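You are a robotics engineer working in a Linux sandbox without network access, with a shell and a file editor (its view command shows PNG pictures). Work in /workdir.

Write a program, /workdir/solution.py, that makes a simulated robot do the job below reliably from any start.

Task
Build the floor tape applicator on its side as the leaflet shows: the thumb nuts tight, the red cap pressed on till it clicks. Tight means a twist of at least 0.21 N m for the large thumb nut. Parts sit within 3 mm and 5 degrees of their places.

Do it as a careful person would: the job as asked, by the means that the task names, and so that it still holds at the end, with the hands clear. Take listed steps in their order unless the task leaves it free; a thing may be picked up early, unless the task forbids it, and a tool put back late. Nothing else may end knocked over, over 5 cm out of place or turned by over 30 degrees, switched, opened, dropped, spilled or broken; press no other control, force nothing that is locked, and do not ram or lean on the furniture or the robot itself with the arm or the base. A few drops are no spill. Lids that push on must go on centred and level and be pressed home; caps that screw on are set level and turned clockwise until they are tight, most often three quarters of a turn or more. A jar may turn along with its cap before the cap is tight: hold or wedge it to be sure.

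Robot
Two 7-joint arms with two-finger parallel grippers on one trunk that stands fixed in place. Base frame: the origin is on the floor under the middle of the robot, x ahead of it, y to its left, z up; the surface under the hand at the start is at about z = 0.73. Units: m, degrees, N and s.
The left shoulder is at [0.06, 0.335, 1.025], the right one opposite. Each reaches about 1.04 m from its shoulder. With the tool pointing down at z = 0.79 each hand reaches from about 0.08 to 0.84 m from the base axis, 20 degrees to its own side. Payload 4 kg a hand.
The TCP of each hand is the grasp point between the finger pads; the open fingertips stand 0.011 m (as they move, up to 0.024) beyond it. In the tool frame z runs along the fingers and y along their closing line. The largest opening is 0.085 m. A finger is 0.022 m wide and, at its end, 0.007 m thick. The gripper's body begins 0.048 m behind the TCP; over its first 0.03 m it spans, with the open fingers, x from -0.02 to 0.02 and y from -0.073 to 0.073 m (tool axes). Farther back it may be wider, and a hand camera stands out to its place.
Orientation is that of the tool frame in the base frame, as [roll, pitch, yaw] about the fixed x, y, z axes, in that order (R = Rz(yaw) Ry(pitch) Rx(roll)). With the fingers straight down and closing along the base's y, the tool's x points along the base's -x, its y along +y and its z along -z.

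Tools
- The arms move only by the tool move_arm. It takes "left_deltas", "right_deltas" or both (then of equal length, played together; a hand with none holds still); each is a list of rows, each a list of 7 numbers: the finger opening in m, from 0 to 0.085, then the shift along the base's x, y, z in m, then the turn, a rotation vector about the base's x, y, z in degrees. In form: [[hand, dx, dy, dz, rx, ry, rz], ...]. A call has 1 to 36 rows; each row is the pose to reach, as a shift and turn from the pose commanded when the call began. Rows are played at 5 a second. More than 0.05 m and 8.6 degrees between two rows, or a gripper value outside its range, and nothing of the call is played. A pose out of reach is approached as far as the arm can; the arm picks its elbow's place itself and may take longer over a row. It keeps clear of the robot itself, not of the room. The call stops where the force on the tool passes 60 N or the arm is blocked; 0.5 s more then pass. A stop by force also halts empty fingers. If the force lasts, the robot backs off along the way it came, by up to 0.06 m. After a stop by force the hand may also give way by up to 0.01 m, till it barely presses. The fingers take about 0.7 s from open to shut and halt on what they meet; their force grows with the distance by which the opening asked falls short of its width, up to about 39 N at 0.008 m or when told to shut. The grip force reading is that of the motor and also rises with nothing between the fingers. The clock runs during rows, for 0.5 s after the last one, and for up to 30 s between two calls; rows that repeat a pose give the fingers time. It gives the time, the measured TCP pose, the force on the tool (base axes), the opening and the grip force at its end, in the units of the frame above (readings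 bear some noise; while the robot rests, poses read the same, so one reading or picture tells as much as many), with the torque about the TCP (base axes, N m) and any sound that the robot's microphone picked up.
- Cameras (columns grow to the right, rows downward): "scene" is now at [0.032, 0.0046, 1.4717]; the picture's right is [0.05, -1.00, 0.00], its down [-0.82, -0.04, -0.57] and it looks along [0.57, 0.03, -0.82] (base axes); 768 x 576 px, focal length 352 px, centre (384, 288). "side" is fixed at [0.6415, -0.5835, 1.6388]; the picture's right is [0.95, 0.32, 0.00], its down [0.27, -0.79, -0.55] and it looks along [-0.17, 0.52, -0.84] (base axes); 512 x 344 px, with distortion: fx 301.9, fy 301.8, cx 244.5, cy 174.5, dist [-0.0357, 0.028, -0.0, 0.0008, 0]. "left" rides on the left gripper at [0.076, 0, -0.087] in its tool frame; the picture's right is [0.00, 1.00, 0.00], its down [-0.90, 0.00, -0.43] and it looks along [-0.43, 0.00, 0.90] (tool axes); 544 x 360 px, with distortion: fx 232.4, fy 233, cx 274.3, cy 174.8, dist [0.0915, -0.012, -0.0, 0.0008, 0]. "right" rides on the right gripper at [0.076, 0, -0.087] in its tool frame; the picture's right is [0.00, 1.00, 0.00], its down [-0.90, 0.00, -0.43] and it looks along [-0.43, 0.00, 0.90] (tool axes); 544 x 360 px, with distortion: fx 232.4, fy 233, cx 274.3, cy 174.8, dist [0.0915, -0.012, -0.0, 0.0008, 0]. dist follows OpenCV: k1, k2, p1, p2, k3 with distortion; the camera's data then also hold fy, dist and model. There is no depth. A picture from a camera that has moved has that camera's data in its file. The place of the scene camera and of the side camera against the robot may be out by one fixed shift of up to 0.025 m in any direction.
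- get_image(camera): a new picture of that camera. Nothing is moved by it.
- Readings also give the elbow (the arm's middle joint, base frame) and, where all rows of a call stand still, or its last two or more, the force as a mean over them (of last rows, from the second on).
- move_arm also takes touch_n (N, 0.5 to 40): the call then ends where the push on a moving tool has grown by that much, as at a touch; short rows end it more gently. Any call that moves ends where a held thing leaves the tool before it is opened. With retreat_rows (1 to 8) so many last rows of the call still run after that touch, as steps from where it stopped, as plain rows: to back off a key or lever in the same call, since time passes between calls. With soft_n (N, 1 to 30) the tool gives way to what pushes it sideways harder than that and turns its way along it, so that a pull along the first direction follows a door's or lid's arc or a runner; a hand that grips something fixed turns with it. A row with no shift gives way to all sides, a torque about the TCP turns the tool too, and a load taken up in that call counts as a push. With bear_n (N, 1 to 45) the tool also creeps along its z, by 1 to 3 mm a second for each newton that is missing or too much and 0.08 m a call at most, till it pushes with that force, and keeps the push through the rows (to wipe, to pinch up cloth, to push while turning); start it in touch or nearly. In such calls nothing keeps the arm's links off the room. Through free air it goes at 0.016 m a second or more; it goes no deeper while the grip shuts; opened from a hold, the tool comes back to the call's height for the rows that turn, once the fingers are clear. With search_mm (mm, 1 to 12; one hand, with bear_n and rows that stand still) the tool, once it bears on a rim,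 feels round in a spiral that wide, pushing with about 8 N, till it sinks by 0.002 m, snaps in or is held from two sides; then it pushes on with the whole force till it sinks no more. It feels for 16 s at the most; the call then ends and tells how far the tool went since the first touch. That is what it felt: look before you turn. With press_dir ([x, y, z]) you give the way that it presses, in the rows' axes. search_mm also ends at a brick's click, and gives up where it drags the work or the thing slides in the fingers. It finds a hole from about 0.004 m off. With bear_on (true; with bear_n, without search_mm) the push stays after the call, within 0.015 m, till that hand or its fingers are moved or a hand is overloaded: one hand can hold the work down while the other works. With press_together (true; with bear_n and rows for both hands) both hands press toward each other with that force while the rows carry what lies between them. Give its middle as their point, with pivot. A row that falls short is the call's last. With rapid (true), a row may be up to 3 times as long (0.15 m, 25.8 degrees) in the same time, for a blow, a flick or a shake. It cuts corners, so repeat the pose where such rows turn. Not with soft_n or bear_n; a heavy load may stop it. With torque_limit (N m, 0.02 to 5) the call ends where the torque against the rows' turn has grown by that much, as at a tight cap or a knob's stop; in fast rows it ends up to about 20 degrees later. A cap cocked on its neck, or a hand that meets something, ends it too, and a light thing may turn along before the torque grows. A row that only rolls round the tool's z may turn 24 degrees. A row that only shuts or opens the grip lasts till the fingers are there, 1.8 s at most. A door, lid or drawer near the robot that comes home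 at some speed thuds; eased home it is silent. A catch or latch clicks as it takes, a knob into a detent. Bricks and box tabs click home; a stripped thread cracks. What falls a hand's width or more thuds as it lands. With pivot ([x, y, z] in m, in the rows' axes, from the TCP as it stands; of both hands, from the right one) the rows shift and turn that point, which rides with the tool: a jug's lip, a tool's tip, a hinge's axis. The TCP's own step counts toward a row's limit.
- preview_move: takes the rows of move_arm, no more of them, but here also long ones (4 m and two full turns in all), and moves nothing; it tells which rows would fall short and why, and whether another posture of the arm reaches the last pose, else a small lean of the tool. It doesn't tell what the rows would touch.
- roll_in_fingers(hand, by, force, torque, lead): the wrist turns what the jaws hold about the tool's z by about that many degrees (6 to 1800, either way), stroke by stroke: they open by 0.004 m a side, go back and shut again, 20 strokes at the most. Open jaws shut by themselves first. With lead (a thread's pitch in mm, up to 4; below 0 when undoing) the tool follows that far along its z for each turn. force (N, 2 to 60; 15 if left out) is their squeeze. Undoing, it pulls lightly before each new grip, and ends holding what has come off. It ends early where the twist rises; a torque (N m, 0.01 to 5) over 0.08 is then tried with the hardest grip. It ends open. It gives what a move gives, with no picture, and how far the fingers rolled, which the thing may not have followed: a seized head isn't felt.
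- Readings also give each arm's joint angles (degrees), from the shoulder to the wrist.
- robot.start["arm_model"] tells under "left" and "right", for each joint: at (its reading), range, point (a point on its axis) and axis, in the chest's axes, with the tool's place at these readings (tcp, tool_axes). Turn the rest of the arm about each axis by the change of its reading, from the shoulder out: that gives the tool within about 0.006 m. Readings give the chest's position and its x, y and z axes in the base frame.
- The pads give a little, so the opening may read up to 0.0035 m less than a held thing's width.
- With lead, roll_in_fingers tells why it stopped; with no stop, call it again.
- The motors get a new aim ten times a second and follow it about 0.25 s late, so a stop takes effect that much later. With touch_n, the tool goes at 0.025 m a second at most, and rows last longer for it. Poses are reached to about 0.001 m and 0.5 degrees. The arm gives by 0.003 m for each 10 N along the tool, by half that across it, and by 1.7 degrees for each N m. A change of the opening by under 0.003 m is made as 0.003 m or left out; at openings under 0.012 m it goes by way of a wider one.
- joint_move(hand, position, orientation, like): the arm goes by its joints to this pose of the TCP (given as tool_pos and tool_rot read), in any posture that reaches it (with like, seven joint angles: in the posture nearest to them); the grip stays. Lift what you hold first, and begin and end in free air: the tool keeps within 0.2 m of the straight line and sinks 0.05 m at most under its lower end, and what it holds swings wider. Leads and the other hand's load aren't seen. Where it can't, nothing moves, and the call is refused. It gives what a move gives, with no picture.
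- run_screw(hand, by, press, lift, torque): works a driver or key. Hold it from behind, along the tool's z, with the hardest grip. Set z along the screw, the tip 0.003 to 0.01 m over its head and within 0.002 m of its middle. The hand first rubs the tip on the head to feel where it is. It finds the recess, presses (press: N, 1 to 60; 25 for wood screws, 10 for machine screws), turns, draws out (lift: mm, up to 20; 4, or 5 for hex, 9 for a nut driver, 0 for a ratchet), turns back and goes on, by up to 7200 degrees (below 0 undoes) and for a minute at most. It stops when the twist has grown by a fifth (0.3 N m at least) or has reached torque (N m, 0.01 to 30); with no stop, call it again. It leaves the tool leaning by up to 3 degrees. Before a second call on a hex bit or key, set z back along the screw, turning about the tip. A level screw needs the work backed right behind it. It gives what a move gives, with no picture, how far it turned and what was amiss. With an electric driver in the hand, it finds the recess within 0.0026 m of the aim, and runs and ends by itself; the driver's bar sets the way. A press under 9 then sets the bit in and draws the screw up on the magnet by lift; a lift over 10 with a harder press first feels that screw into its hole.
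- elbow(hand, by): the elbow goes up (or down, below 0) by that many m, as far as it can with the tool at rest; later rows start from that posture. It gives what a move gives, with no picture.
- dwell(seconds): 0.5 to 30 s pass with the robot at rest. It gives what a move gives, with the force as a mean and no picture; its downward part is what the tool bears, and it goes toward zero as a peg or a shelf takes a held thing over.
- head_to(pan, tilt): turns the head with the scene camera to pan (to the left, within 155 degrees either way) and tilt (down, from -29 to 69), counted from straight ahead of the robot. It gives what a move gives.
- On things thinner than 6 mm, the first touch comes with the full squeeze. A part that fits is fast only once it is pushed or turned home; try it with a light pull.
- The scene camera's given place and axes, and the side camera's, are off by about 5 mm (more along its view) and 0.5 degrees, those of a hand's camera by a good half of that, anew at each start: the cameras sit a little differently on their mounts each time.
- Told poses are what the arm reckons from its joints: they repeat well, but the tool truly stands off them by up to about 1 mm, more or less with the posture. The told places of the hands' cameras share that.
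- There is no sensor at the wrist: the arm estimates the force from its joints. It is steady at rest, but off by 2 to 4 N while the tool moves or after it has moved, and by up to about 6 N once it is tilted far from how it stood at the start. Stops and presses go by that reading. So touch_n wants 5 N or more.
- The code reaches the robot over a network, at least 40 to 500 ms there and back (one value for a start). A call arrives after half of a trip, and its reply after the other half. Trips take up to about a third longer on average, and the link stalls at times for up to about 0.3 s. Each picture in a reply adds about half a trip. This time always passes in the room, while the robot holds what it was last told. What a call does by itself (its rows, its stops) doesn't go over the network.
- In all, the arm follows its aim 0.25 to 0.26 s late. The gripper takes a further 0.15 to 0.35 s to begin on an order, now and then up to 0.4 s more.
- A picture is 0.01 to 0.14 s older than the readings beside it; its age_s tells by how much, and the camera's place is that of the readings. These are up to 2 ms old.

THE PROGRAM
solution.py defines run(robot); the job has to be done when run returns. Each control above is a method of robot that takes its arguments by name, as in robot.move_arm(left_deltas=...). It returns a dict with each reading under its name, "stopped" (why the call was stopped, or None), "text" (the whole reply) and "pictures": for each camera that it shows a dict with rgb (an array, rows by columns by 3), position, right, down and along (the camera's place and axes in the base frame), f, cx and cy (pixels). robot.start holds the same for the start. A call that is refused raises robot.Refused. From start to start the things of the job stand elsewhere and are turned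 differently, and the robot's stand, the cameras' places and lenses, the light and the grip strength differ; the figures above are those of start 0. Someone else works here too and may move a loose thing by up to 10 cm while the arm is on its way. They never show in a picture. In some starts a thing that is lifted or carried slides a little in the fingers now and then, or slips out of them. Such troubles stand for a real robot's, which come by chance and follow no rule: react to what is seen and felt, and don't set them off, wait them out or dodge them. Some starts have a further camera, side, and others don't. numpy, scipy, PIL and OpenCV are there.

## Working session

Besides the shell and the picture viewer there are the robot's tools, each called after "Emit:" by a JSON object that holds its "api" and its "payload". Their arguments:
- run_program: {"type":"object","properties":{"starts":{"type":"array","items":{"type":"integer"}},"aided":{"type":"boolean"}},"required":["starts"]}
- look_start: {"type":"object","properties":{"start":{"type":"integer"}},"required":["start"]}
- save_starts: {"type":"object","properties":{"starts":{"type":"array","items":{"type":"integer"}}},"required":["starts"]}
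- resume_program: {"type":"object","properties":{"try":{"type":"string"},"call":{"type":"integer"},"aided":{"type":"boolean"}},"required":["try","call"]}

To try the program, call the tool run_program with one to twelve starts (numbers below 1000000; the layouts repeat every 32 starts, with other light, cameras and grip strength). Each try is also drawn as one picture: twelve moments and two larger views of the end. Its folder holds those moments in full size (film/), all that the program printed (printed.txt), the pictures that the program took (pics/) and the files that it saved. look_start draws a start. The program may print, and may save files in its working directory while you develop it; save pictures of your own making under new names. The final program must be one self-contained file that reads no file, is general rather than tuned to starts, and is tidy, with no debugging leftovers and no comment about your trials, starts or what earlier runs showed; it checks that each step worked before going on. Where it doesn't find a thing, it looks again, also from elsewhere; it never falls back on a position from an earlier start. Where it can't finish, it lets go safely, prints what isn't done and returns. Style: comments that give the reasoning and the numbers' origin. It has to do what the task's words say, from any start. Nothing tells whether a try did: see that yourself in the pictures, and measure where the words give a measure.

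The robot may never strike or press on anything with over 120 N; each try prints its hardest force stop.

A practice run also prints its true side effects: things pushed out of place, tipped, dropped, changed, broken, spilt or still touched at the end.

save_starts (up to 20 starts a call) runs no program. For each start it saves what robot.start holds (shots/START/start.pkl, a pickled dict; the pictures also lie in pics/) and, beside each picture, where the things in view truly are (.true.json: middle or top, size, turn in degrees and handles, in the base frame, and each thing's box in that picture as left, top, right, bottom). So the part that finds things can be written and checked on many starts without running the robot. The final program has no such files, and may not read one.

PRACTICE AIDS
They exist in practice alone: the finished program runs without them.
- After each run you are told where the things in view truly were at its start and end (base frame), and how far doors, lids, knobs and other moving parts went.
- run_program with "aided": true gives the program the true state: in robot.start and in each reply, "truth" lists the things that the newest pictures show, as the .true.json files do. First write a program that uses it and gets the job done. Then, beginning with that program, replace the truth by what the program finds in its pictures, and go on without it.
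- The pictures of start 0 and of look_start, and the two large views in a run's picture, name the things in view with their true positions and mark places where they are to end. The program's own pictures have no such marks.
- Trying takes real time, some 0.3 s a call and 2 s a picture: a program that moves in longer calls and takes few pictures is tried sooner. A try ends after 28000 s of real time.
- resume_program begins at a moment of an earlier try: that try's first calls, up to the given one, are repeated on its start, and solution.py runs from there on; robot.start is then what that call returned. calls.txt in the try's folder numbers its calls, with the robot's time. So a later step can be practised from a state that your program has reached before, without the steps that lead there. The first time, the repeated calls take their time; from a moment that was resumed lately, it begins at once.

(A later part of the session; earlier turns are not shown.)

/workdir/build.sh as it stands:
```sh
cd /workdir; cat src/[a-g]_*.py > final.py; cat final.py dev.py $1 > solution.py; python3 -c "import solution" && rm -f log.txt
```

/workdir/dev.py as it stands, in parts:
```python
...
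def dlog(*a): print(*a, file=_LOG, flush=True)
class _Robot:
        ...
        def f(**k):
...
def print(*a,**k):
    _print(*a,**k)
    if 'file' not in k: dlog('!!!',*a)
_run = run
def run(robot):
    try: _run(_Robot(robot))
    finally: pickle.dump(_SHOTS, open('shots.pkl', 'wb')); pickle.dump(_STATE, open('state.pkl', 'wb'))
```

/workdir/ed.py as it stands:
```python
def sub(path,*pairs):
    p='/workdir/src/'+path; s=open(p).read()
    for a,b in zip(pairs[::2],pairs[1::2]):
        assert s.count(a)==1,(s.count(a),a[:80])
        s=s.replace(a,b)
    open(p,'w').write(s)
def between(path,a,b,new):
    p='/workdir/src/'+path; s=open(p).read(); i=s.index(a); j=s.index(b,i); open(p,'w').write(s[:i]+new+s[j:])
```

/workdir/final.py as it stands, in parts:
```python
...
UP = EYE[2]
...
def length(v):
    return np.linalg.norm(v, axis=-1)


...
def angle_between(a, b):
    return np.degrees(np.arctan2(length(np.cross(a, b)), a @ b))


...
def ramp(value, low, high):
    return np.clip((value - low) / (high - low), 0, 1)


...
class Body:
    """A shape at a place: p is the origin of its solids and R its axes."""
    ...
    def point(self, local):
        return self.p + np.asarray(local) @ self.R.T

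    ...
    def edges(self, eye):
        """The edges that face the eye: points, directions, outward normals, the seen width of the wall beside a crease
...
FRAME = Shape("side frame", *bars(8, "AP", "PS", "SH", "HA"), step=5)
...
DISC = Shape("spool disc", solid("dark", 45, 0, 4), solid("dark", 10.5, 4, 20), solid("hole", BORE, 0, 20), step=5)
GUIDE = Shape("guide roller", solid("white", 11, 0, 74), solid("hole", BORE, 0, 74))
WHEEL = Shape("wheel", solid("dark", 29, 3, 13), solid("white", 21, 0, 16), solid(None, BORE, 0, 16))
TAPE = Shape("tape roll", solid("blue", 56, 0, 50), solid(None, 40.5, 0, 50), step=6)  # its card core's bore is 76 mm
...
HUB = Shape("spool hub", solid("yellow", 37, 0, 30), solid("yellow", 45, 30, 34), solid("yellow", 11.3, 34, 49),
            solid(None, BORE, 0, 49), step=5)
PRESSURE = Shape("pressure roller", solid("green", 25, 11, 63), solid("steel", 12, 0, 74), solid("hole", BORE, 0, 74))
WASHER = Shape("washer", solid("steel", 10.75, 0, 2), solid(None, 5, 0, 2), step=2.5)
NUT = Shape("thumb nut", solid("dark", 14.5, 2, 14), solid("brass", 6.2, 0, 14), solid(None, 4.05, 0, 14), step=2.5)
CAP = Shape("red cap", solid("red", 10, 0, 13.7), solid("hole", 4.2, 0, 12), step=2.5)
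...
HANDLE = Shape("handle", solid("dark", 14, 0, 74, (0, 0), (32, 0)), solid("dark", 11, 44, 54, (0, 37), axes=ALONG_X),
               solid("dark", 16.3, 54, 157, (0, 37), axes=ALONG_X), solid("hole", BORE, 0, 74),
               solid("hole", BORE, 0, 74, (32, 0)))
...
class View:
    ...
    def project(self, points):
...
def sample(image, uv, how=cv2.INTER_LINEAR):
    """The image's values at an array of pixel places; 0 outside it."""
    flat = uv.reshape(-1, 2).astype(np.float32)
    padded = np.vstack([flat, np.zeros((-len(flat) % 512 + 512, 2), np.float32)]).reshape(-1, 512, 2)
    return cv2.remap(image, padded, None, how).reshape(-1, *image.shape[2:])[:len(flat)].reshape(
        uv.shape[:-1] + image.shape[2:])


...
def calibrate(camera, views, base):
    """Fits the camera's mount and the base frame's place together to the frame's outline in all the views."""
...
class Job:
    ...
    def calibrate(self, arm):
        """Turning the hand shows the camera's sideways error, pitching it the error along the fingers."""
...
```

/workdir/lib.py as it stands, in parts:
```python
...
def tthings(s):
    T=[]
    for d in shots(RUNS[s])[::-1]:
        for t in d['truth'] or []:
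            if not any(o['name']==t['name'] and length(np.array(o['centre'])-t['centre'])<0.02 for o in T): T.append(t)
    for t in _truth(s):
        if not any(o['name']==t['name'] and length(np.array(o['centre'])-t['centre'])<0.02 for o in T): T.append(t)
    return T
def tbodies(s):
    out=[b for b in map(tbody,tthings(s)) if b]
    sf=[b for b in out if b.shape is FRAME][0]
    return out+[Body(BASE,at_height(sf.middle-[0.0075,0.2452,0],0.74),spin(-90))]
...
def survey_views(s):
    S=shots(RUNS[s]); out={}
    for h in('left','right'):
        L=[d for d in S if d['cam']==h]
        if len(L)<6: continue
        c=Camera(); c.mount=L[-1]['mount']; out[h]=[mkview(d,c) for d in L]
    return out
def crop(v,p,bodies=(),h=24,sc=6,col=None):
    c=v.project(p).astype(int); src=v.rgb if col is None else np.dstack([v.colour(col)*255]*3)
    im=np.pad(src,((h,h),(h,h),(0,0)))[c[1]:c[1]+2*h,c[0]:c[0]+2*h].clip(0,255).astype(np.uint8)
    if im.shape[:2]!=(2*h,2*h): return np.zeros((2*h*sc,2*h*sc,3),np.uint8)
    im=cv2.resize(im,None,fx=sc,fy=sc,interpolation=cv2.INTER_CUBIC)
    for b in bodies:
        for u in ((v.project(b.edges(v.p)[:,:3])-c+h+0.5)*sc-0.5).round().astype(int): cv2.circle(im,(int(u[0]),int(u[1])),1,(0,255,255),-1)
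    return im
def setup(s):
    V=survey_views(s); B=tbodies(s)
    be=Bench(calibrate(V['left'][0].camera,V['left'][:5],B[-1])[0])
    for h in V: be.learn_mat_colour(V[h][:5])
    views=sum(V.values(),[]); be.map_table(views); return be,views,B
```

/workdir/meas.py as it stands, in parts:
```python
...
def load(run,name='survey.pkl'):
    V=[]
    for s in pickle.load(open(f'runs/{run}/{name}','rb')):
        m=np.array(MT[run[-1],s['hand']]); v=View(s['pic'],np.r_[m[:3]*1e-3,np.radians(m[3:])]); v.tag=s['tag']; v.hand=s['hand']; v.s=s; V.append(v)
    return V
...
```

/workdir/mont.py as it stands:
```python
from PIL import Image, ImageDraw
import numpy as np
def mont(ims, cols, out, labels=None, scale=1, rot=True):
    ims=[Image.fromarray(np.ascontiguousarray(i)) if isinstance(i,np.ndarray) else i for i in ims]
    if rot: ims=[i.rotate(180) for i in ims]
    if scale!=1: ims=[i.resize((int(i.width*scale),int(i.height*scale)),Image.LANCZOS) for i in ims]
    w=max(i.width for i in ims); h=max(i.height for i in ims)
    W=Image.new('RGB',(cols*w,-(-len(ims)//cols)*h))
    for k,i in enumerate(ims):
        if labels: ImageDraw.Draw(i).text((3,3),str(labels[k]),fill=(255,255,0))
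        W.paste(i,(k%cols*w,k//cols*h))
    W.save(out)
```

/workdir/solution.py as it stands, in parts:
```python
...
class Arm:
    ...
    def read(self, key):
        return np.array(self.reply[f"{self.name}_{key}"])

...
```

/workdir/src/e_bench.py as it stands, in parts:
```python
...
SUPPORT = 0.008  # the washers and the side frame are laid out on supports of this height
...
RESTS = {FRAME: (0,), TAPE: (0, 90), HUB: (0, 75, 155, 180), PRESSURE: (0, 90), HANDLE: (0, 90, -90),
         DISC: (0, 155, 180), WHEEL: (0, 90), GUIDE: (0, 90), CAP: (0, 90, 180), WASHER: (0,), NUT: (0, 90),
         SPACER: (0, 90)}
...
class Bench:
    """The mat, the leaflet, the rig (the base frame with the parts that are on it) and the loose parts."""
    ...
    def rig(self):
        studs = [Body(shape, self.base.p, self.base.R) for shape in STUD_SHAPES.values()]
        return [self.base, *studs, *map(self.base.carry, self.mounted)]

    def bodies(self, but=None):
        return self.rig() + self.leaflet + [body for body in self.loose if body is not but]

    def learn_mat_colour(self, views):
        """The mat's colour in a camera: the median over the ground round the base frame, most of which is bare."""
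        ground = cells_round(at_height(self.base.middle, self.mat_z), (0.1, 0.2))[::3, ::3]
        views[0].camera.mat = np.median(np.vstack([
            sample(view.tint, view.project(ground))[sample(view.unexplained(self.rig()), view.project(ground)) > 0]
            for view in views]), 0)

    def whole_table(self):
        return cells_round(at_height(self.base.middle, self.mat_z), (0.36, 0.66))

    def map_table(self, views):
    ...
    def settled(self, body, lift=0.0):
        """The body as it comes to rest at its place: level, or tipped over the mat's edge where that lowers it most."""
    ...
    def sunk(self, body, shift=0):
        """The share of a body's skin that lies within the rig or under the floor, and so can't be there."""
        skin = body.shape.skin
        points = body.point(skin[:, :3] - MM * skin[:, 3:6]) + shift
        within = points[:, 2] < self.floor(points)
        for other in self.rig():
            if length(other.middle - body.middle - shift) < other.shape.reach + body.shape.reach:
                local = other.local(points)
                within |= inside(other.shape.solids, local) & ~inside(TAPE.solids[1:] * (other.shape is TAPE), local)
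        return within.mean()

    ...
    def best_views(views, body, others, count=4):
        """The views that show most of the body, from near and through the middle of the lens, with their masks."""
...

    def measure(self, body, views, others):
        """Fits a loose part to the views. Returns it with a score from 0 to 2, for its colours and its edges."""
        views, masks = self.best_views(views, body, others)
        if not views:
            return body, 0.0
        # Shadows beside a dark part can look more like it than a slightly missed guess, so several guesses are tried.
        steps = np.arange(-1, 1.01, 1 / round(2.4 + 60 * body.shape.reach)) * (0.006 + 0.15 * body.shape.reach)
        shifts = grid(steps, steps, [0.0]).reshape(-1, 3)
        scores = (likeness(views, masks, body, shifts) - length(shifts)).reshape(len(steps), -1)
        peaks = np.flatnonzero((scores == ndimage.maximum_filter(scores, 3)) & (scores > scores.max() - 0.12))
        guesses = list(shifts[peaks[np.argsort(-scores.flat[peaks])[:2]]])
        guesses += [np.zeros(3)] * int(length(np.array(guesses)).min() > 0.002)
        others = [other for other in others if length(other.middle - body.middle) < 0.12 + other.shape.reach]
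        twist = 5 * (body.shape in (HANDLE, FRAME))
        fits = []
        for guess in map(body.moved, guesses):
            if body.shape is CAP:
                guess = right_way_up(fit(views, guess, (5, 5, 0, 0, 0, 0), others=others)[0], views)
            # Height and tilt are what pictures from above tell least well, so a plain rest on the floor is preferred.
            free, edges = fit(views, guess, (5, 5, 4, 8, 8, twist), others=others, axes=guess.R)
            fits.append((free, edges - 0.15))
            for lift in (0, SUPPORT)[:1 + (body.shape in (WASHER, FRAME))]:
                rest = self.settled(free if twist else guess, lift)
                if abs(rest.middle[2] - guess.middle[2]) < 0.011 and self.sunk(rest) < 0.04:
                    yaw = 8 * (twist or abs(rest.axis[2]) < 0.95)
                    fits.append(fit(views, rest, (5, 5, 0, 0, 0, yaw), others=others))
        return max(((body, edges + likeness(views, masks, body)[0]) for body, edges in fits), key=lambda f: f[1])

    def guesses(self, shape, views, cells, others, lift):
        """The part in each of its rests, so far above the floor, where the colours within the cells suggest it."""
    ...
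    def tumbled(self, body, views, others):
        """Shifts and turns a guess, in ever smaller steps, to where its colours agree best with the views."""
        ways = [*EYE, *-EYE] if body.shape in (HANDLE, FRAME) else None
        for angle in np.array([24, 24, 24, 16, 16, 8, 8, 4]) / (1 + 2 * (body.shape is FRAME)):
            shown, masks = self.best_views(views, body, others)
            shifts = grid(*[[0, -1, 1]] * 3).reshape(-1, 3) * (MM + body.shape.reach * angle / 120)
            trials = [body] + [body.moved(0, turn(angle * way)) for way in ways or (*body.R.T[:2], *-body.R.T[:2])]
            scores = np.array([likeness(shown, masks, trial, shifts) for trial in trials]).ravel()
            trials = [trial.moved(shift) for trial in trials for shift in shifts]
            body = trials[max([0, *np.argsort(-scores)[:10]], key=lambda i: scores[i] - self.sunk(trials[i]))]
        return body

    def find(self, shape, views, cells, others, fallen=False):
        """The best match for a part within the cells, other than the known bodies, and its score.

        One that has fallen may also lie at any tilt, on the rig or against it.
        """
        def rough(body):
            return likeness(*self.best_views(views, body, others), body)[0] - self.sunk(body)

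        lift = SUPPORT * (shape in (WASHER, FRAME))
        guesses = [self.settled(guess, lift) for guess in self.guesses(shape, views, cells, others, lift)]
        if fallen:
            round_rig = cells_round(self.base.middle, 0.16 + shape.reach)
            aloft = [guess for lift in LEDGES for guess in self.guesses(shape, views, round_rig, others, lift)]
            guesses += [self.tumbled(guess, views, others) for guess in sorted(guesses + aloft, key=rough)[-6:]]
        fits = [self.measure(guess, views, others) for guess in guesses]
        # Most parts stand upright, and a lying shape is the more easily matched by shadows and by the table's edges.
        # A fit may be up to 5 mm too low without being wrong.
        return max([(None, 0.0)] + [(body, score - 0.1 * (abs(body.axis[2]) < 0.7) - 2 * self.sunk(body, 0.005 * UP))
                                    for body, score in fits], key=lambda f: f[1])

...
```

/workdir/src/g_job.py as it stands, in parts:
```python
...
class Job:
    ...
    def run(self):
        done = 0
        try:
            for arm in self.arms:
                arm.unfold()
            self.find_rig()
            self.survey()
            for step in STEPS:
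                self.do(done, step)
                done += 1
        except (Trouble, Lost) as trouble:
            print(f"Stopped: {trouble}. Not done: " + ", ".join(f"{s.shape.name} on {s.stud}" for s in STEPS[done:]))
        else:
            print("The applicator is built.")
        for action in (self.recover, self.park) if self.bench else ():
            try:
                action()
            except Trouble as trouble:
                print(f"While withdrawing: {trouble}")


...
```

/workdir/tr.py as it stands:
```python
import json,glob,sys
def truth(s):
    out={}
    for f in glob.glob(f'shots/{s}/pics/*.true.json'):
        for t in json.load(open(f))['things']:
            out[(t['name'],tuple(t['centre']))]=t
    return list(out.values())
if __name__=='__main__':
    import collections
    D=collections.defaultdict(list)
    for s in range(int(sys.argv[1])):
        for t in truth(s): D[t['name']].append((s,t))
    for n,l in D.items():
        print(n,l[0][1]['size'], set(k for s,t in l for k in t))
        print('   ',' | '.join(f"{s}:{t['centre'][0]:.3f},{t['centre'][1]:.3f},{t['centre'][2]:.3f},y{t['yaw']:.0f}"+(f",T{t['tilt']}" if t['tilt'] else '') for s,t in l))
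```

```bash
cd /workdir && cat lib.py | head -60 && cat > t39.py <<'E'
from lib import *
import sys
s=9
ORDER=[FRAME,TAPE,HUB,PRESSURE,HANDLE,DISC,WHEEL,WHEEL,GUIDE,CAP,WASHER,WASHER,WASHER,NUT,NUT]
V=survey_views(s); B=tbodies(s)
base=calibrate(V['left'][0].camera,V['left'][:5],B[-1])[0]
be=Bench(base)
for h in V: be.learn_mat_colour(V[h][:5])
views=sum(V.values(),[]); be.map_table(views)
for sh in ORDER:
    b,sc=be.find(sh,views,be.whole_table(),be.bodies()); be.loose.append(b)
print([(t.middle*1e3).round() for t in B if t.shape is NUT])
print([(t.middle*1e3).round() for t in be.loose if t.shape in (NUT,HANDLE)], [(t.middle*1e3).round() for t in B if t.shape is HANDLE])
G=[be.settled(g) for g in be.guesses(NUT,views,be.whole_table(),be.bodies(),0)]
for g in G:
    b,sc=be.measure(g,views,be.bodies()); print((g.middle*1e3).round(),(b.middle*1e3).round(),round(angle_between(b.axis,UP)),round(sc,2))
pickle.dump([(b.shape.name,b.p,b.R) for b in be.loose],open('/tmp/l9.pkl','wb'))
E
OMP_NUM_THREADS=1 python3 t39.py
```

```text
import pickle,time,glob,os
exec(''.join(open(f).read() for f in sorted(glob.glob('/workdir/src/[a-g]_*.py'))))
np.set_printoptions(precision=2,suppress=True,linewidth=200)
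from mont import mont
def shots(run): return pickle.load(open(f'/workdir/runs/{run}/shots.pkl','rb'))
def mkview(d,cam=None):
    if cam is None: cam=Camera(); cam.mount=d.get('mount',np.zeros(6))
    v=View(d['pic'],cam,d.get('hand')); v.n=d['n']; return v
def draw(v,bodies,scale=1,box=None):
    im=cv2.resize(v.rgb.clip(0,255).astype(np.uint8),None,fx=scale,fy=scale,interpolation=cv2.INTER_CUBIC)
    for b in bodies:
        for u in (v.project(b.edges(v.p)[:,:3])+0.5)*scale-0.5:
            if 0<=u[0]<im.shape[1]-1 and 0<=u[1]<im.shape[0]-1: im[int(u[1]+.5),int(u[0]+.5)]=(0,255,255)
    if box is not None:
        c=(v.project(box[0])*scale).astype(int); h=box[1]; im=np.pad(im,((h,h),(h,h),(0,0))); c=np.clip(c,0,[im.shape[1]-2*h,im.shape[0]-2*h]); im=im[c[1]:c[1]+2*h,c[0]:c[0]+2*h]
    return im
import json
from tr import truth as _truth
NAMES={'applicator wheel':WHEEL,'axle spacer':SPACER,'pressure roller':PRESSURE,'guide roller':GUIDE,'spool disc':DISC,'blue court tape roll':TAPE,'spool hub':HUB,'applicator handle':HANDLE,'side frame':FRAME,'steel washer':WASHER,'large thumb nut':NUT,'spool cap':CAP}
def tbody(t):
    sh=NAMES.get(t['name'])
    if sh is None: return None
    R=spin(t['yaw'])
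    if t.get('tilt'): R=turn([0,t['tilt'],0])@R
    return Body(sh,np.array(t['centre'])-R@sh.middle,R)
def tthings(s):
    T=[]
    for d in shots(RUNS[s])[::-1]:
        for t in d['truth'] or []:
            if not any(o['name']==t['name'] and length(np.array(o['centre'])-t['centre'])<0.02 for o in T): T.append(t)
    for t in _truth(s):
        if not any(o['name']==t['name'] and length(np.array(o['centre'])-t['centre'])<0.02 for o in T): T.append(t)
    return T
def tbodies(s):
    out=[b for b in map(tbody,tthings(s)) if b]
    sf=[b for b in out if b.shape is FRAME][0]
    return out+[Body(BASE,at_height(sf.middle-[0.0075,0.2452,0],0.74),spin(-90))]
RUNS={s:f'011_start{s}' for s in (1,2,4,5,6,7,10,14,11)}; RUNS.update({8:'012_start8',9:'012_start9'})
def survey_views(s):
    S=shots(RUNS[s]); out={}
    for h in('left','right'):
        L=[d for d in S if d['cam']==h]
        if len(L)<6: continue
        c=Camera(); c.mount=L[-1]['mount']; out[h]=[mkview(d,c) for d in L]
    return out
def crop(v,p,bodies=(),h=24,sc=6,col=None):
    c=v.project(p).astype(int); src=v.rgb if col is None else np.dstack([v.colour(col)*255]*3)
    im=np.pad(src,((h,h),(h,h),(0,0)))[c[1]:c[1]+2*h,c[0]:c[0]+2*h].clip(0,255).astype(np.uint8)
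    if im.shape[:2]!=(2*h,2*h): return np.zeros((2*h*sc,2*h*sc,3),np.uint8)
    im=cv2.resize(im,None,fx=sc,fy=sc,interpolation=cv2.INTER_CUBIC)
    for b in bodies:
        for u in ((v.project(b.edges(v.p)[:,:3])-c+h+0.5)*sc-0.5).round().astype(int): cv2.circle(im,(int(u[0]),int(u[1])),1,(0,255,255),-1)
    return im
def setup(s):
    V=survey_views(s); B=tbodies(s)
    be=Bench(calibrate(V['left'][0].camera,V['left'][:5],B[-1])[0])
    for h in V: be.learn_mat_colour(V[h][:5])
    views=sum(V.values(),[]); be.map_table(views); return be,views,B
[array([ 571., -125.,  747.]), array([ 618., -288.,  747.]), array([ 604., -429.,  747.])]
[array([523., 314., 776.]), array([ 617., -290.,  746.]), array([ 603., -430.,  746.])] [array([523., 314., 777.])]
[ 570. -126.  746.] [ 572. -125.  746.] 0 1.29
[522. 242. 746.] [530. 254. 746.] 0 0.99
[542. 394. 753.] [539. 400. 753.] 90 0.97
[540. 334. 753.] [536. 333. 753.] 90 1.4
```

```bash
cd /workdir && cat > t40.py <<'E'
from lib import *
be,views,B=setup(9)
SH={s.name:s for s in RESTS}
be.loose=[Body(SH[n],p,R) for n,p,R in pickle.load(open('/tmp/l9.pkl','rb'))]
H=[b for b in be.loose if b.shape is HANDLE][0]; print(H.p*1e3,H.R, [t for t in tthings(9) if 'handle' in t['name']])
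G=[be.settled(g) for g in be.guesses(NUT,views,be.whole_table(),be.bodies(),0)]
b,sc=be.measure(G[-1],views,be.bodies())
vs,ms=be.best_views(views,b,be.bodies())
ims=[crop(v,b.middle,[b,H],80,2) for v in vs]
for v,m in zip(vs,ms):
    v.rgb=v.rgb*(0.4+0.6*m[...,None]); ims.append(crop(v,b.middle,[],80,2))
mont(ims,4,'v/a.png',list(range(len(ims))))
E
OMP_NUM_THREADS=1 python3 t40.py
```

```text
[522.68 385.27 738.8 ] [[ 0.  1. -0.]
 [-1.  0. -0.]
 [-0.  0.  1.]] [{'name': 'applicator handle', 'centre': [0.523, 0.314, 0.777], 'size': [0.171, 0.034, 0.074], 'yaw': -90.0, 'tilt': 0, 'foot_top_z': [0.74, 0.814]}]
```

View /workdir/v/a.png

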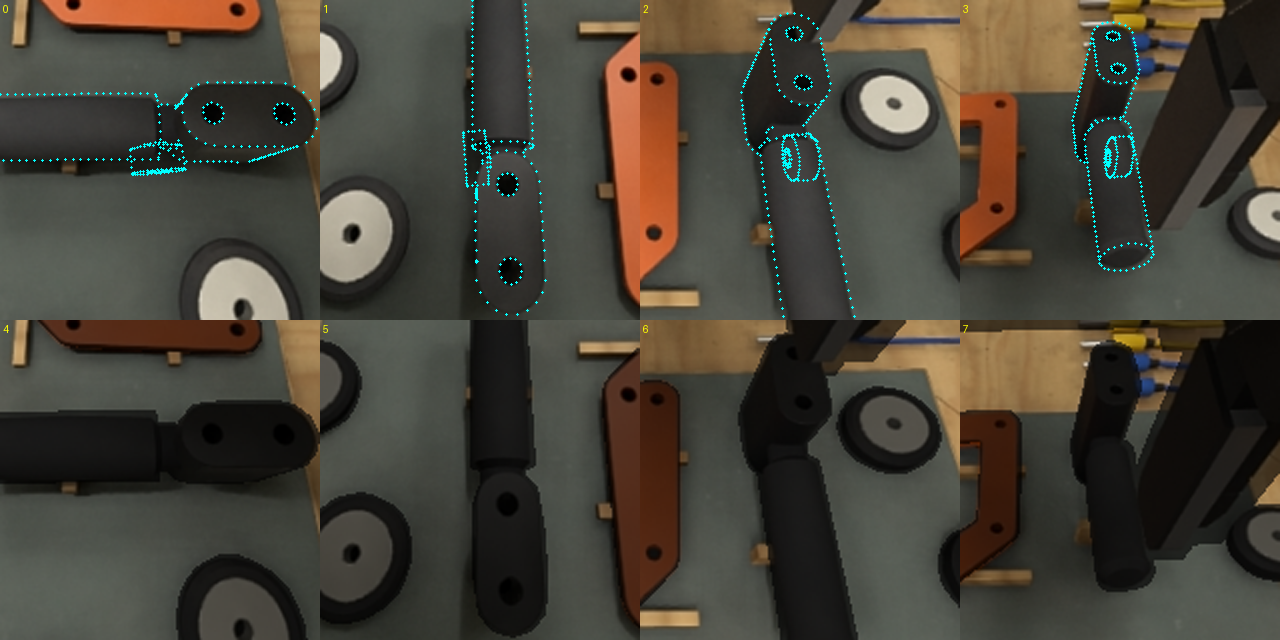

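```bash
cd /workdir && cat > x.py <<'E'
from ed import *
sub('e_bench.py', '''        """The share of a body's skin that lies within the rig or under the floor, and so can't be there."""''',
'''        """The share of a body's skin that lies within other things or under the floor, and so can't be there."""''',
'''        for other in self.rig():
            if length(other.middle - body.middle - shift)''','''        for other in self.bodies(but=body):
            if length(other.middle - body.middle - shift)''',
'''    def measure(self, body, views, others):''','''    def in_sight(self, body, views, others):
        """The largest share of a body that any view shows clear of the others."""
        points = body.point(body.shape.skin[:, :3])
        return max([0.0] + [sample(mask, view.project(points), cv2.INTER_NEAREST).mean()
                            for view, mask in zip(*self.best_views(views, body, others))])

    def measure(self, body, views, others):''',
'''        # Most parts stand upright, and a lying shape is the more easily matched by shadows and by the table's edges.
        # A fit may be up to 5 mm too low without being wrong.
        return max([(None, 0.0)] + [(body, score - 0.1 * (abs(body.axis[2]) < 0.7) - 2 * self.sunk(body, 0.005 * UP))
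                                    for body, score in fits], key=lambda f: f[1])''',
'''        return max([(None, 0.0)] + [(body, score - doubt(body)) for body, score in fits], key=lambda f: f[1])''',
'''        lift = SUPPORT * (shape in (WASHER, FRAME))
        guesses = [self''','''        def doubt(body):
            # Shadows and the table's edges match a lying shape, or a sliver of one, all too easily. A fit may be up
            # to 5 mm too low without being wrong.
            return (0.1 * (abs(body.axis[2]) < 0.7) + 0.8 * ramp(self.in_sight(body, views, others), 0.5, 0.1)
                    + 2 * self.sunk(body, 0.005 * UP))

        lift = SUPPORT * (shape in (WASHER, FRAME))
        guesses = [self''',
'''            shown, masks = self.best_views(views, body, others)
            uv = [view.project(body.point(body.shape.skin[:, :3])) for view in shown]
            if any(sample(mask, where, cv2.INTER_NEAREST).mean() > 0.5 for mask, where in zip(masks, uv)):
''','''            if self.in_sight(body, views, others) > 0.5:
''')
E
python3 x.py && ./build.sh && export OMP_NUM_THREADS=1 && time python3 t17.py 9 8 11 1 && python3 t37.py
```

```text
9 frame 1.78/3s  roll 1.62/2s l hub 1.65/6s oller 1.45/2s andle 1.24/10s  disc 1.70/5s wheel 1.74/2s wheel 1.62/2s oller 1.41/2s
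  red cap         1.64 [ 680. -419.  739.] tilt 180 [] 2.2s
 asher 1.37/1s asher 1.33/1s asher 1.32/1s b nut 1.57/2s b nut 1.49/2s b nut 1.29/2s pacer 1.40/1s
8 frame 1.89/3s  roll 1.47/2s l hub 1.64/5s oller 1.41/2s andle 1.34/6s  disc 1.56/5s wheel 1.83/2s wheel 1.81/2s oller 1.26/2s
  red cap         1.54 [ 768. -466.  748.] tilt 0 [] 2.2s
 asher 1.41/1s asher 1.41/1s asher 1.36/1s b nut 1.53/2s b nut 1.50/2s b nut 1.42/1s pacer 1.54/2s
11 frame 1.86/3s  roll 1.69/2s l hub 1.73/6s oller 1.53/2s andle 1.34/7s  disc 1.78/5s wheel 1.78/1s wheel 1.61/1s oller 1.46/2s
  red cap         1.71 [ 710. -246.  747.] tilt 0 [] 2.1s
 asher 1.79/1s asher 1.76/1s asher 1.71/1s b nut 1.68/2s b nut 1.61/2s b nut 1.35/2s pacer 1.44/2s
1 frame 1.91/3s oller 1.62/2s andle 1.24/8s
  spool disc      1.19 [ 579. -326.  745.] tilt 172 (array([ 1.3,  3.7, -4.5]), 0) 3.0s
 wheel 1.80/1s wheel 1.76/1s asher 1.90/1s asher 1.85/1s asher 1.84/0s b nut 1.69/2s pacer 1.50/1s025_start6 spacer 1.03 [557.8   27.11 755.48] tilt 101 truth ([0.557, 0.029, 0.756], 69) 2.7s
   direct None 3.7s
   spare None 3.7s
   push (array([566.33,  33.95, 791.03]), array([-14.1 ,  -5.13,   0.  ]), array([ 0.42,  0.  , -0.91])) 14.6s
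025_start14 wheel 1.5 [473.62  62.22 760.09] tilt 1 truth ([0.474, 0.062, 0.76], 0) 3.0s
   direct (np.float64(1.91), 'left', 0, (0, 0, 8), 6, 6, array([ 0.02, -0.02, -1.  ])) 1.8s
   spare (np.float64(1.43), 'right', 0, (0, 0, 8), 6, 6, array([ 0.02, -0.02, -1.  ])) 0.9s
   push (array([465.98,  18.89, 784.38]), array([ 8.68, 49.24,  0.  ]), array([ 0.,  0., -1.])) 6.0s
025_start8 spacer 1.18 [528.14   8.97 790.18] tilt 18 truth ([0.534, 0.011, 0.789], 0) 2.8s
   direct (np.float64(3.3), 'left', -24, (0, 0, 31), 10, 6, array([ 0.46,  0.3 , -0.84])) 2.0s
   spare (np.float64(3.27), 'left', -24, (0, 0, 31), 10, 6, array([ 0.46,  0.3 , -0.84])) 2.0s
   push (array([558.21,  30.18, 816.83]), array([-46.98, -17.1 ,   0.  ]), array([ 0.42,  0.  , -0.91])) 28.8s
025_start0 red cap 1.53 [ 550.88 -208.86  750.78] tilt 180 truth None 2.1s
   direct None 0.8s
   spare (np.float64(2.73), 'right', -140, (0, 0, 8), 6, 6, array([-0.64,  0.  , -0.77])) 1.6s
   push (array([ 524.57, -218.44,  770.21]), array([14.1 ,  5.13,  0.  ]), array([ 0.,  0., -1.])) 2.2s
real	2m39.875s
user	2m39.063s
sys	0m2.697s
```

```bash
cd /workdir && cat > x.py <<'E'
from ed import *
sub('g_job.py', '''        except (Trouble, Lost) as trouble:
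            print(f"Stopped''','''        except Exception as trouble:  # whatever it is, the hands must not be left in the work
            print(f"Stopped''')
E
python3 x.py && python3 - <<'E'
s=open('/workdir/dev.py').read()
s=s.replace("""    if 'file' not in k: dlog('!!!',*a)
""","""    if 'file' not in k:
        dlog('!!!',*a)
        import sys, traceback
        e=sys.exc_info()[1]
        if e is not None and not isinstance(e,(Trouble,Lost)): dlog(traceback.format_exc())
""")
open('/workdir/dev.py','w').write(s)
E
./build.sh drop.py && python3 -c "import ast;ast.parse(open('/workdir/solution.py').read())"
```

```text
(no output)
```

Emit:
{"api": "run_program", "payload": {"starts": [1,2,3,5,6,7,9,10,11,12,14,15], "aided": true}}

```text
start 1: the simulator could not run this start; take another

start 2: the simulator could not run this start; take another

start 3: the simulator could not run this start; take another

start 5: the simulator could not run this start; take another

start 6: the simulator could not run this start; take another

start 7: the simulator could not run this start; take another

start 9: the program did not end by itself; ended at 71 s after 49 calls; force stops 0; side effects: none; picture: runs/026_start9/film.png
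truly, at the start (base frame, m): applicator wheel middle [0.603, 0.37, 0.748], turned -90.0 degrees; applicator wheel middle [0.642, 0.275, 0.748], turned -92.0 degrees; axle spacer middle [0.642, 0.162, 0.761], turned 21.0 degrees; pressure roller middle [0.434, -0.195, 0.777], turned -179.0 degrees; guide roller middle [0.363, -0.292, 0.777], turned 139.0 degrees; spool disc middle [0.528, -0.28, 0.75], turned -90.0 degrees; blue court tape roll middle [0.352, -0.467, 0.765], turned 116.0 degrees; spool hub middle [0.528, -0.405, 0.765], turned -90.0 degrees; applicator handle middle [0.523, 0.314, 0.777], turned -90.0 degrees; side frame middle [0.396, 0.295, 0.752], turned -90.0 degrees; steel washer middle [0.618, -0.045, 0.749], turned -90.0 degrees; steel washer middle [0.618, -0.1, 0.749], turned -90.0 degrees; steel washer middle [0.618, -0.155, 0.749], turned -90.0 degrees; large thumb nut middle [0.571, -0.125, 0.747], turned 134.0 degrees; large thumb nut middle [0.618, -0.288, 0.747], turned -90.0 degrees; large thumb nut middle [0.604, -0.429, 0.747], turned 100.0 degrees
truly, at the end (base frame, m): applicator wheel middle [0.603, 0.37, 0.748], turned -90.0 degrees; applicator wheel middle [0.642, 0.275, 0.748], turned -92.0 degrees; axle spacer middle [0.642, 0.162, 0.761], turned 21.0 degrees; pressure roller middle [0.434, -0.195, 0.777], turned -179.0 degrees; guide roller middle [0.363, -0.292, 0.777], turned 139.0 degrees; spool disc middle [0.528, -0.28, 0.75], turned -90.0 degrees; blue court tape roll middle [0.352, -0.467, 0.765], turned 116.0 degrees; spool hub middle [0.528, -0.405, 0.765], turned -90.0 degrees; applicator handle middle [0.523, 0.314, 0.777], turned -90.0 degrees; side frame middle [0.396, 0.295, 0.752], turned -90.0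 degrees; steel washer middle [0.618, -0.045, 0.749], turned -90.0 degrees; steel washer middle [0.618, -0.1, 0.749], turned -90.0 degrees; steel washer middle [0.618, -0.155, 0.749], turned -90.0 degrees; large thumb nut middle [0.571, -0.125, 0.747], turned 134.0 degrees; large thumb nut middle [0.618, -0.288, 0.747], turned -90.0 degrees; large thumb nut middle [0.604, -0.429, 0.747], turned 100.0 degrees

start 10: the simulator could not run this start; take another

start 11: the program ran to its end; ended at 1116 s after 590 calls; force stops 0; side effects: none; picture: runs/026_start11/film.png
truly, at the start (base frame, m): applicator wheel middle [0.703, 0.37, 0.748], turned -90.0 degrees; applicator wheel middle [0.78, 0.282, 0.738], turned -67.0 degrees; axle spacer middle [0.746, 0.089, 0.761], turned -123.0 degrees; pressure roller middle [0.536, -0.203, 0.777], turned -4.0 degrees; guide roller middle [0.438, -0.123, 0.777], turned 117.0 degrees; spool disc middle [0.628, -0.28, 0.75], turned -90.0 degrees; blue court tape roll middle [0.451, -0.399, 0.765], turned 52.0 degrees; spool hub middle [0.627, -0.392, 0.765], turned 3.0 degrees; applicator handle middle [0.623, 0.314, 0.777], turned -90.0 degrees; side frame middle [0.496, 0.295, 0.752], turned -90.0 degrees; steel washer middle [0.718, -0.045, 0.749], turned -90.0 degrees; steel washer middle [0.718, -0.1, 0.749], turned -90.0 degrees; steel washer middle [0.718, -0.155, 0.749], turned -90.0 degrees; large thumb nut middle [0.772, -0.348, 0.737], turned -49.0 degrees; large thumb nut middle [0.718, -0.288, 0.747], turned -90.0 degrees; large thumb nut middle [0.718, -0.351, 0.747], turned -90.0 degrees
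truly, at the end (base frame, m): applicator wheel middle [0.491, 0.049, 0.76], turned -100.0 degrees; applicator wheel middle [0.491, 0.049, 0.818], turned -68.0 degrees; axle spacer middle [0.491, 0.049, 0.789], turned -111.0 degrees; pressure roller middle [0.486, -0.13, 0.789], turned -19.0 degrees; guide roller middle [0.488, -0.056, 0.789], turned 22.0 degrees; spool disc middle [0.585, -0.046, 0.762], turned -53.0 degrees; blue court tape roll middle [0.587, -0.046, 0.781], turned 179.0 degrees; spool hub middle [0.586, -0.046, 0.801], turned 22.0 degrees; applicator handle middle [0.642, 0.17, 0.756], turned 27.0 degrees; side frame middle [0.539, -0.036, 0.83], turned -90.0 degrees; steel washer middle [0.636, -0.171, 0.741], turned -24.0 degrees; steel washer middle [0.486, -0.131, 0.835], turned -22.0 degrees; steel washer middle [0.491, 0.05, 0.835], turned 150.0 degrees; large thumb nut middle [0.772, -0.348, 0.737], turned -49.0 degrees; large thumb nut middle [0.718, -0.288, 0.747], turned -90.0 degrees; large thumb nut middle [0.718, -0.351, 0.747], turned -90.0 degrees
tape roll on S: dev drop
tape roll on S: the tape roll isn't on its stud
tape roll on S: the right arm was stopped: stopped in row 5 (right hand): the held thing left the tool; the commanded pose is now the measured one
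tape roll on S: the tape roll isn't on its stud
handle on H: dev drop
washer on H: the base frame can't be made out
washer on H: the washer isn't where it was
washer on H: the washer isn't where it was
washer on H: the washer isn't where it was
washer on H: the washer isn't where it was
washer on H: the washer isn't where it was
washer on H: the washer isn't where it was
washer on H: the washer isn't where it was
washer on H: the washer isn't where it was
washer on H: the washer isn't where it was
washer on H: the washer isn't where it was
washer on H: the washer isn't where it was
washer on H: the washer isn't where it was
washer on H: the washer isn't where it was
Stopped: the washer couldn't be put on H. Not done: washer on H, red cap on S, thumb nut on A, thumb nut on P, thumb nut on H

start 12: the simulator could not run this start; take another

start 14: the simulator could not run this start; take another

start 15: the simulator could not run this start; take another
```

```bash
cd /workdir && ls runs | tail -15; ls -la runs/026_start9 runs/026_start11; tail -5 runs/026_start9/log.txt; cat runs/026_start9/printed.txt | tail; free -m; df -h . | tail -1; du -sh runs
```

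```text
025_start6
025_start8
025_start9
026_start1
026_start10
026_start11
026_start12
026_start14
026_start15
026_start2
026_start3
026_start5
026_start6
026_start7
026_start9
runs/026_start11:
total 103900
drwxr-xr-x  4 agent agent     4096 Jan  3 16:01 .
drwxr-xr-x 67 agent agent     4096 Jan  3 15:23 ..
-rw-r--r--  1 agent agent    12424 Jan  1  1970 calls.txt
drwxr-xr-x  2 agent agent     4096 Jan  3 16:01 film
-rw-r--r--  1 agent agent  1430750 Jan  1  1970 film.png
-rw-r--r--  1 agent agent    75493 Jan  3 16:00 log.txt
drwxr-xr-x  2 agent agent    16384 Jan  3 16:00 pics
-rw-r--r--  1 agent agent     1021 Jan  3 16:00 printed.txt
-rw-r--r--  1 agent agent 97087206 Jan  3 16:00 shots.pkl
-rw-r--r--  1 agent agent   111302 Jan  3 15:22 solution.py
-rw-r--r--  1 agent agent  7623690 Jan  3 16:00 state.pkl

runs/026_start9:
total 1576
drwxr-xr-x  4 agent agent    4096 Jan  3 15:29 .
drwxr-xr-x 67 agent agent    4096 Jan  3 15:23 ..
-rw-r--r--  1 agent agent     942 Jan  1  1970 calls.txt
drwxr-xr-x  2 agent agent    4096 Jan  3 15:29 film
-rw-r--r--  1 agent agent 1469227 Jan  1  1970 film.png
-rw-r--r--  1 agent agent    5726 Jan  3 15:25 log.txt
drwxr-xr-x  2 agent agent    4096 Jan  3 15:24 pics
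-rw-r--r--  1 agent agent       0 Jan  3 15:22 printed.txt
-rw-r--r--  1 agent agent  111302 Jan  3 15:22 solution.py
   # add_found ('washer', ('washer [ 618.2 -100.4  748.5] ax[0.0, 0.0, 1.0]', 'err [ 0.2 -0.4 -0.5] T0 y-90.0')) (0.6s)
   # add_found ('washer', ('washer [ 617.8 -155.2  748.5] ax[0.0, 0.0, 1.0]', 'err [-0.2 -0.2 -0.5] T0 y-90.0')) (0.5s)
   # add_found ('thumb nut', ('thumb nut [ 570.7 -125.6  746.5] ax[0.0, 0.0, 1.0]', 'err [-0.3 -0.6 -0.5] T0 y134.0')) (1.7s)
   # add_found ('thumb nut', ('thumb nut [ 617.7 -289.2  746.5] ax[0.0, 0.0, 1.0]', 'err [-0.3 -1.2 -0.5] T0 y-90.0')) (1.4s)
   # add_found ('thumb nut', ('thumb nut [ 603.1 -429.9  746.5] ax[0.0, 0.0, 1.0]', 'err [-0.9 -0.9 -0.5] T0 y100.0')) (1.2s)
               total        used        free      shared  buff/cache   available
Mem:            3984         342        3549          13         319        3642
Swap:              0           0           0
/dev/vda        252G  5.5G   76G   7% /
4.0G	runs
```

```bash
cd /workdir && for s in 1 2 3 5 6 7 10 12 14 15; do echo "$s: $(ls runs/026_start$s | tr '\n' ' ') $(wc -l < runs/026_start$s/log.txt 2>/dev/null) $(tail -1 runs/026_start$s/log.txt 2>/dev/null| cut -c1-100)"; done; ls -la runs/026_start1 runs/026_start2; dmesg 2>/dev/null | tail -5; ls -d runs/025*
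```

```text
1: log.txt pics printed.txt solution.py  54    # add_found ('pressure roller', ('pressure roller [ 452.3 -314.8  777.4] ax[0.0, 0.0, 1.0]', 'err
2: log.txt pics printed.txt solution.py  56    # add_found ('spool disc', ('spool disc [ 528.4 -330.7  750.5] ax[0.0, 0.0, 1.0]', 'err [ 0.4 -0.
3: log.txt pics printed.txt solution.py  54    # add_found ('pressure roller', ('pressure roller [ 505.2 -307.2  777.8] ax[0.0, 0.0, 1.0]', 'err
5: log.txt pics printed.txt solution.py  55    # add_found ('handle', ('handle [622.9 313.5 777.9] ax[0.0, -0.0, 1.0]', 'err [-0.1 -0.5  0.9] T0
6: log.txt pics printed.txt solution.py  55    # add_found ('handle', ('handle [623.7 313.7 777.4] ax[0.0, 0.0, 1.0]', 'err [0.7 0.7 0.4] T0 y-9
7: log.txt pics printed.txt solution.py  64    # add_found ('thumb nut', ('thumb nut [ 718.  -301.5  747.4] ax[0.0, 0.0, 1.0]', 'err [-0.  -0.5 
10: log.txt pics printed.txt solution.py  59    # add_found ('guide roller', ('guide roller [ 526.5 -230.6  776. ] ax[-0.01, 0.0, 1.0]', 'err [ 1
12: log.txt pics printed.txt solution.py  57    # add_found ('wheel', ('wheel [703.4 419.5 747.1] ax[0.01, -0.01, 1.0]', 'err [ 0.4 -0.5 -0.9] T0
14: log.txt pics printed.txt solution.py  54    # add_found ('pressure roller', ('pressure roller [ 483.7 -190.   776.4] ax[0.0, 0.0, 1.0]', 'err
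15: log.txt pics printed.txt solution.py  56    # add_found ('spool disc', ('spool disc [ 578.1 -179.1  750.3] ax[0.0, 0.0, 1.0]', 'err [0.1 0.9 
runs/026_start1:
total 136
drwxr-xr-x  4 agent agent   4096 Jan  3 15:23 .
drwxr-xr-x 67 agent agent   4096 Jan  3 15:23 ..
drwxr-xr-x  2 agent agent   4096 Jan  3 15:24 .link
-rw-r--r--  1 agent agent   4269 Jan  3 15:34 log.txt
drwxr-xr-x  2 agent agent   4096 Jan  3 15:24 pics
-rw-r--r--  1 agent agent      0 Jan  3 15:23 printed.txt
-rw-r--r--  1 agent agent 111302 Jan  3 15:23 solution.py

runs/026_start2:
total 136
drwxr-xr-x  4 agent agent   4096 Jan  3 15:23 .
drwxr-xr-x 67 agent agent   4096 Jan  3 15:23 ..
drwxr-xr-x  2 agent agent   4096 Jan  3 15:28 .link
-rw-r--r--  1 agent agent   4554 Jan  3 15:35 log.txt
drwxr-xr-x  2 agent agent   4096 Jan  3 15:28 pics
-rw-r--r--  1 agent agent      0 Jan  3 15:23 printed.txt
-rw-r--r--  1 agent agent 111302 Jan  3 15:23 solution.py
runs/025_start0
runs/025_start13
runs/025_start14
runs/025_start4
runs/025_start6
runs/025_start8
runs/025_start9
```

```bash
cd /workdir && cat ll.sh lc.sh; grep -n "===\|!!!" runs/026_start11/log.txt | cut -c1-150; python3 - <<'E'
import re,collections
T=collections.Counter()
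for l in open('/workdir/runs/026_start11/log.txt'):
    m=re.search(r'# (\w+) .*\(([\d.]+)s\)$',l.strip())
    if m: T[m[1]]+=float(m[2])
print(T)
E
```

```text
# ll.sh RUN [from-step to-step] : compact log
awk -v a=${2:-0} -v b=${3:-99} '/^===/{n=$2} n>=a&&n<=b' runs/$1/log.txt | grep -v "\] look" | sed -E 's/ J \[[^]]*\] Ey [-0-9.]+//; s/ \([0-9.]+s\)$//; s/ move / /; s/\[ +/[/g; s/  +/ /g; s/-?180 0 //; s/ax\[0.0, 0.0, 1.0\]//' | cut -c1-190
# only the notes, stops and troubles
./ll.sh $1 $2 $3 | grep -v "^\[.*Tz [-0-9.]* g [0-9.]* [0-9.]* \({[^}]*} \)\?$" | sed -E 's/stopped in row ([0-9]+) \((left|right) hand\): the /STOP\1 /' | cut -c1-${4:-150}
68:=== 0 spool disc S call 49 t70.7
99:=== 1 guide roller G call 69 t106.7
131:=== 2 wheel A call 90 t143.4
163:=== 3 tape roll S call 111 t182.7
178:!!! DROP tape roll
180:!!! tape roll on S: dev drop
195:!!! tape roll on S: the tape roll isn't on its stud
220:!!! tape roll on S: the right arm was stopped: stopped in row 5 (right hand): the held thing left the tool; the commanded pose is now the measured
236:!!! tape roll on S: the tape roll isn't on its stud
280:=== 4 spacer A call 188 t331.9
312:=== 5 spool hub S call 209 t371.4
344:=== 6 wheel A call 230 t409.6
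376:=== 7 handle H call 251 t448.3
394:!!! DROP handle
396:!!! handle on H: dev drop
402:=== 8 pressure roller P call 268 t481.9
435:=== 9 side frame A call 290 t522.5
467:=== 10 washer A call 311 t556.7
502:=== 11 washer P call 334 t597.8
537:=== 12 washer H call 357 t636.1
554:!!! washer on H: the base frame can't be made out
571:!!! washer on H: the washer isn't where it was
592:!!! washer on H: the washer isn't where it was
613:!!! washer on H: the washer isn't where it was
634:!!! washer on H: the washer isn't where it was
655:!!! washer on H: the washer isn't where it was
676:!!! washer on H: the washer isn't where it was
697:!!! washer on H: the washer isn't where it was
720:!!! washer on H: the washer isn't where it was
741:!!! washer on H: the washer isn't where it was
762:!!! washer on H: the washer isn't where it was
783:!!! washer on H: the washer isn't where it was
804:!!! washer on H: the washer isn't where it was
825:!!! washer on H: the washer isn't where it was
826:!!! Stopped: the washer couldn't be put on H. Not done: washer on H, red cap on S, thumb nut on A, thumb nut on P, thumb nut on H
Counter({'add_found': 104.60000000000002, 'choose': 25.500000000000007, 'track': 5.000000000000003, 'measure_held': 4.6999999999999975, 'look_at_seat': 3.8000000000000003, 'take': 2.4, 'calibrate': 1.7000000000000002, 'on_stud': 1.3})
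```

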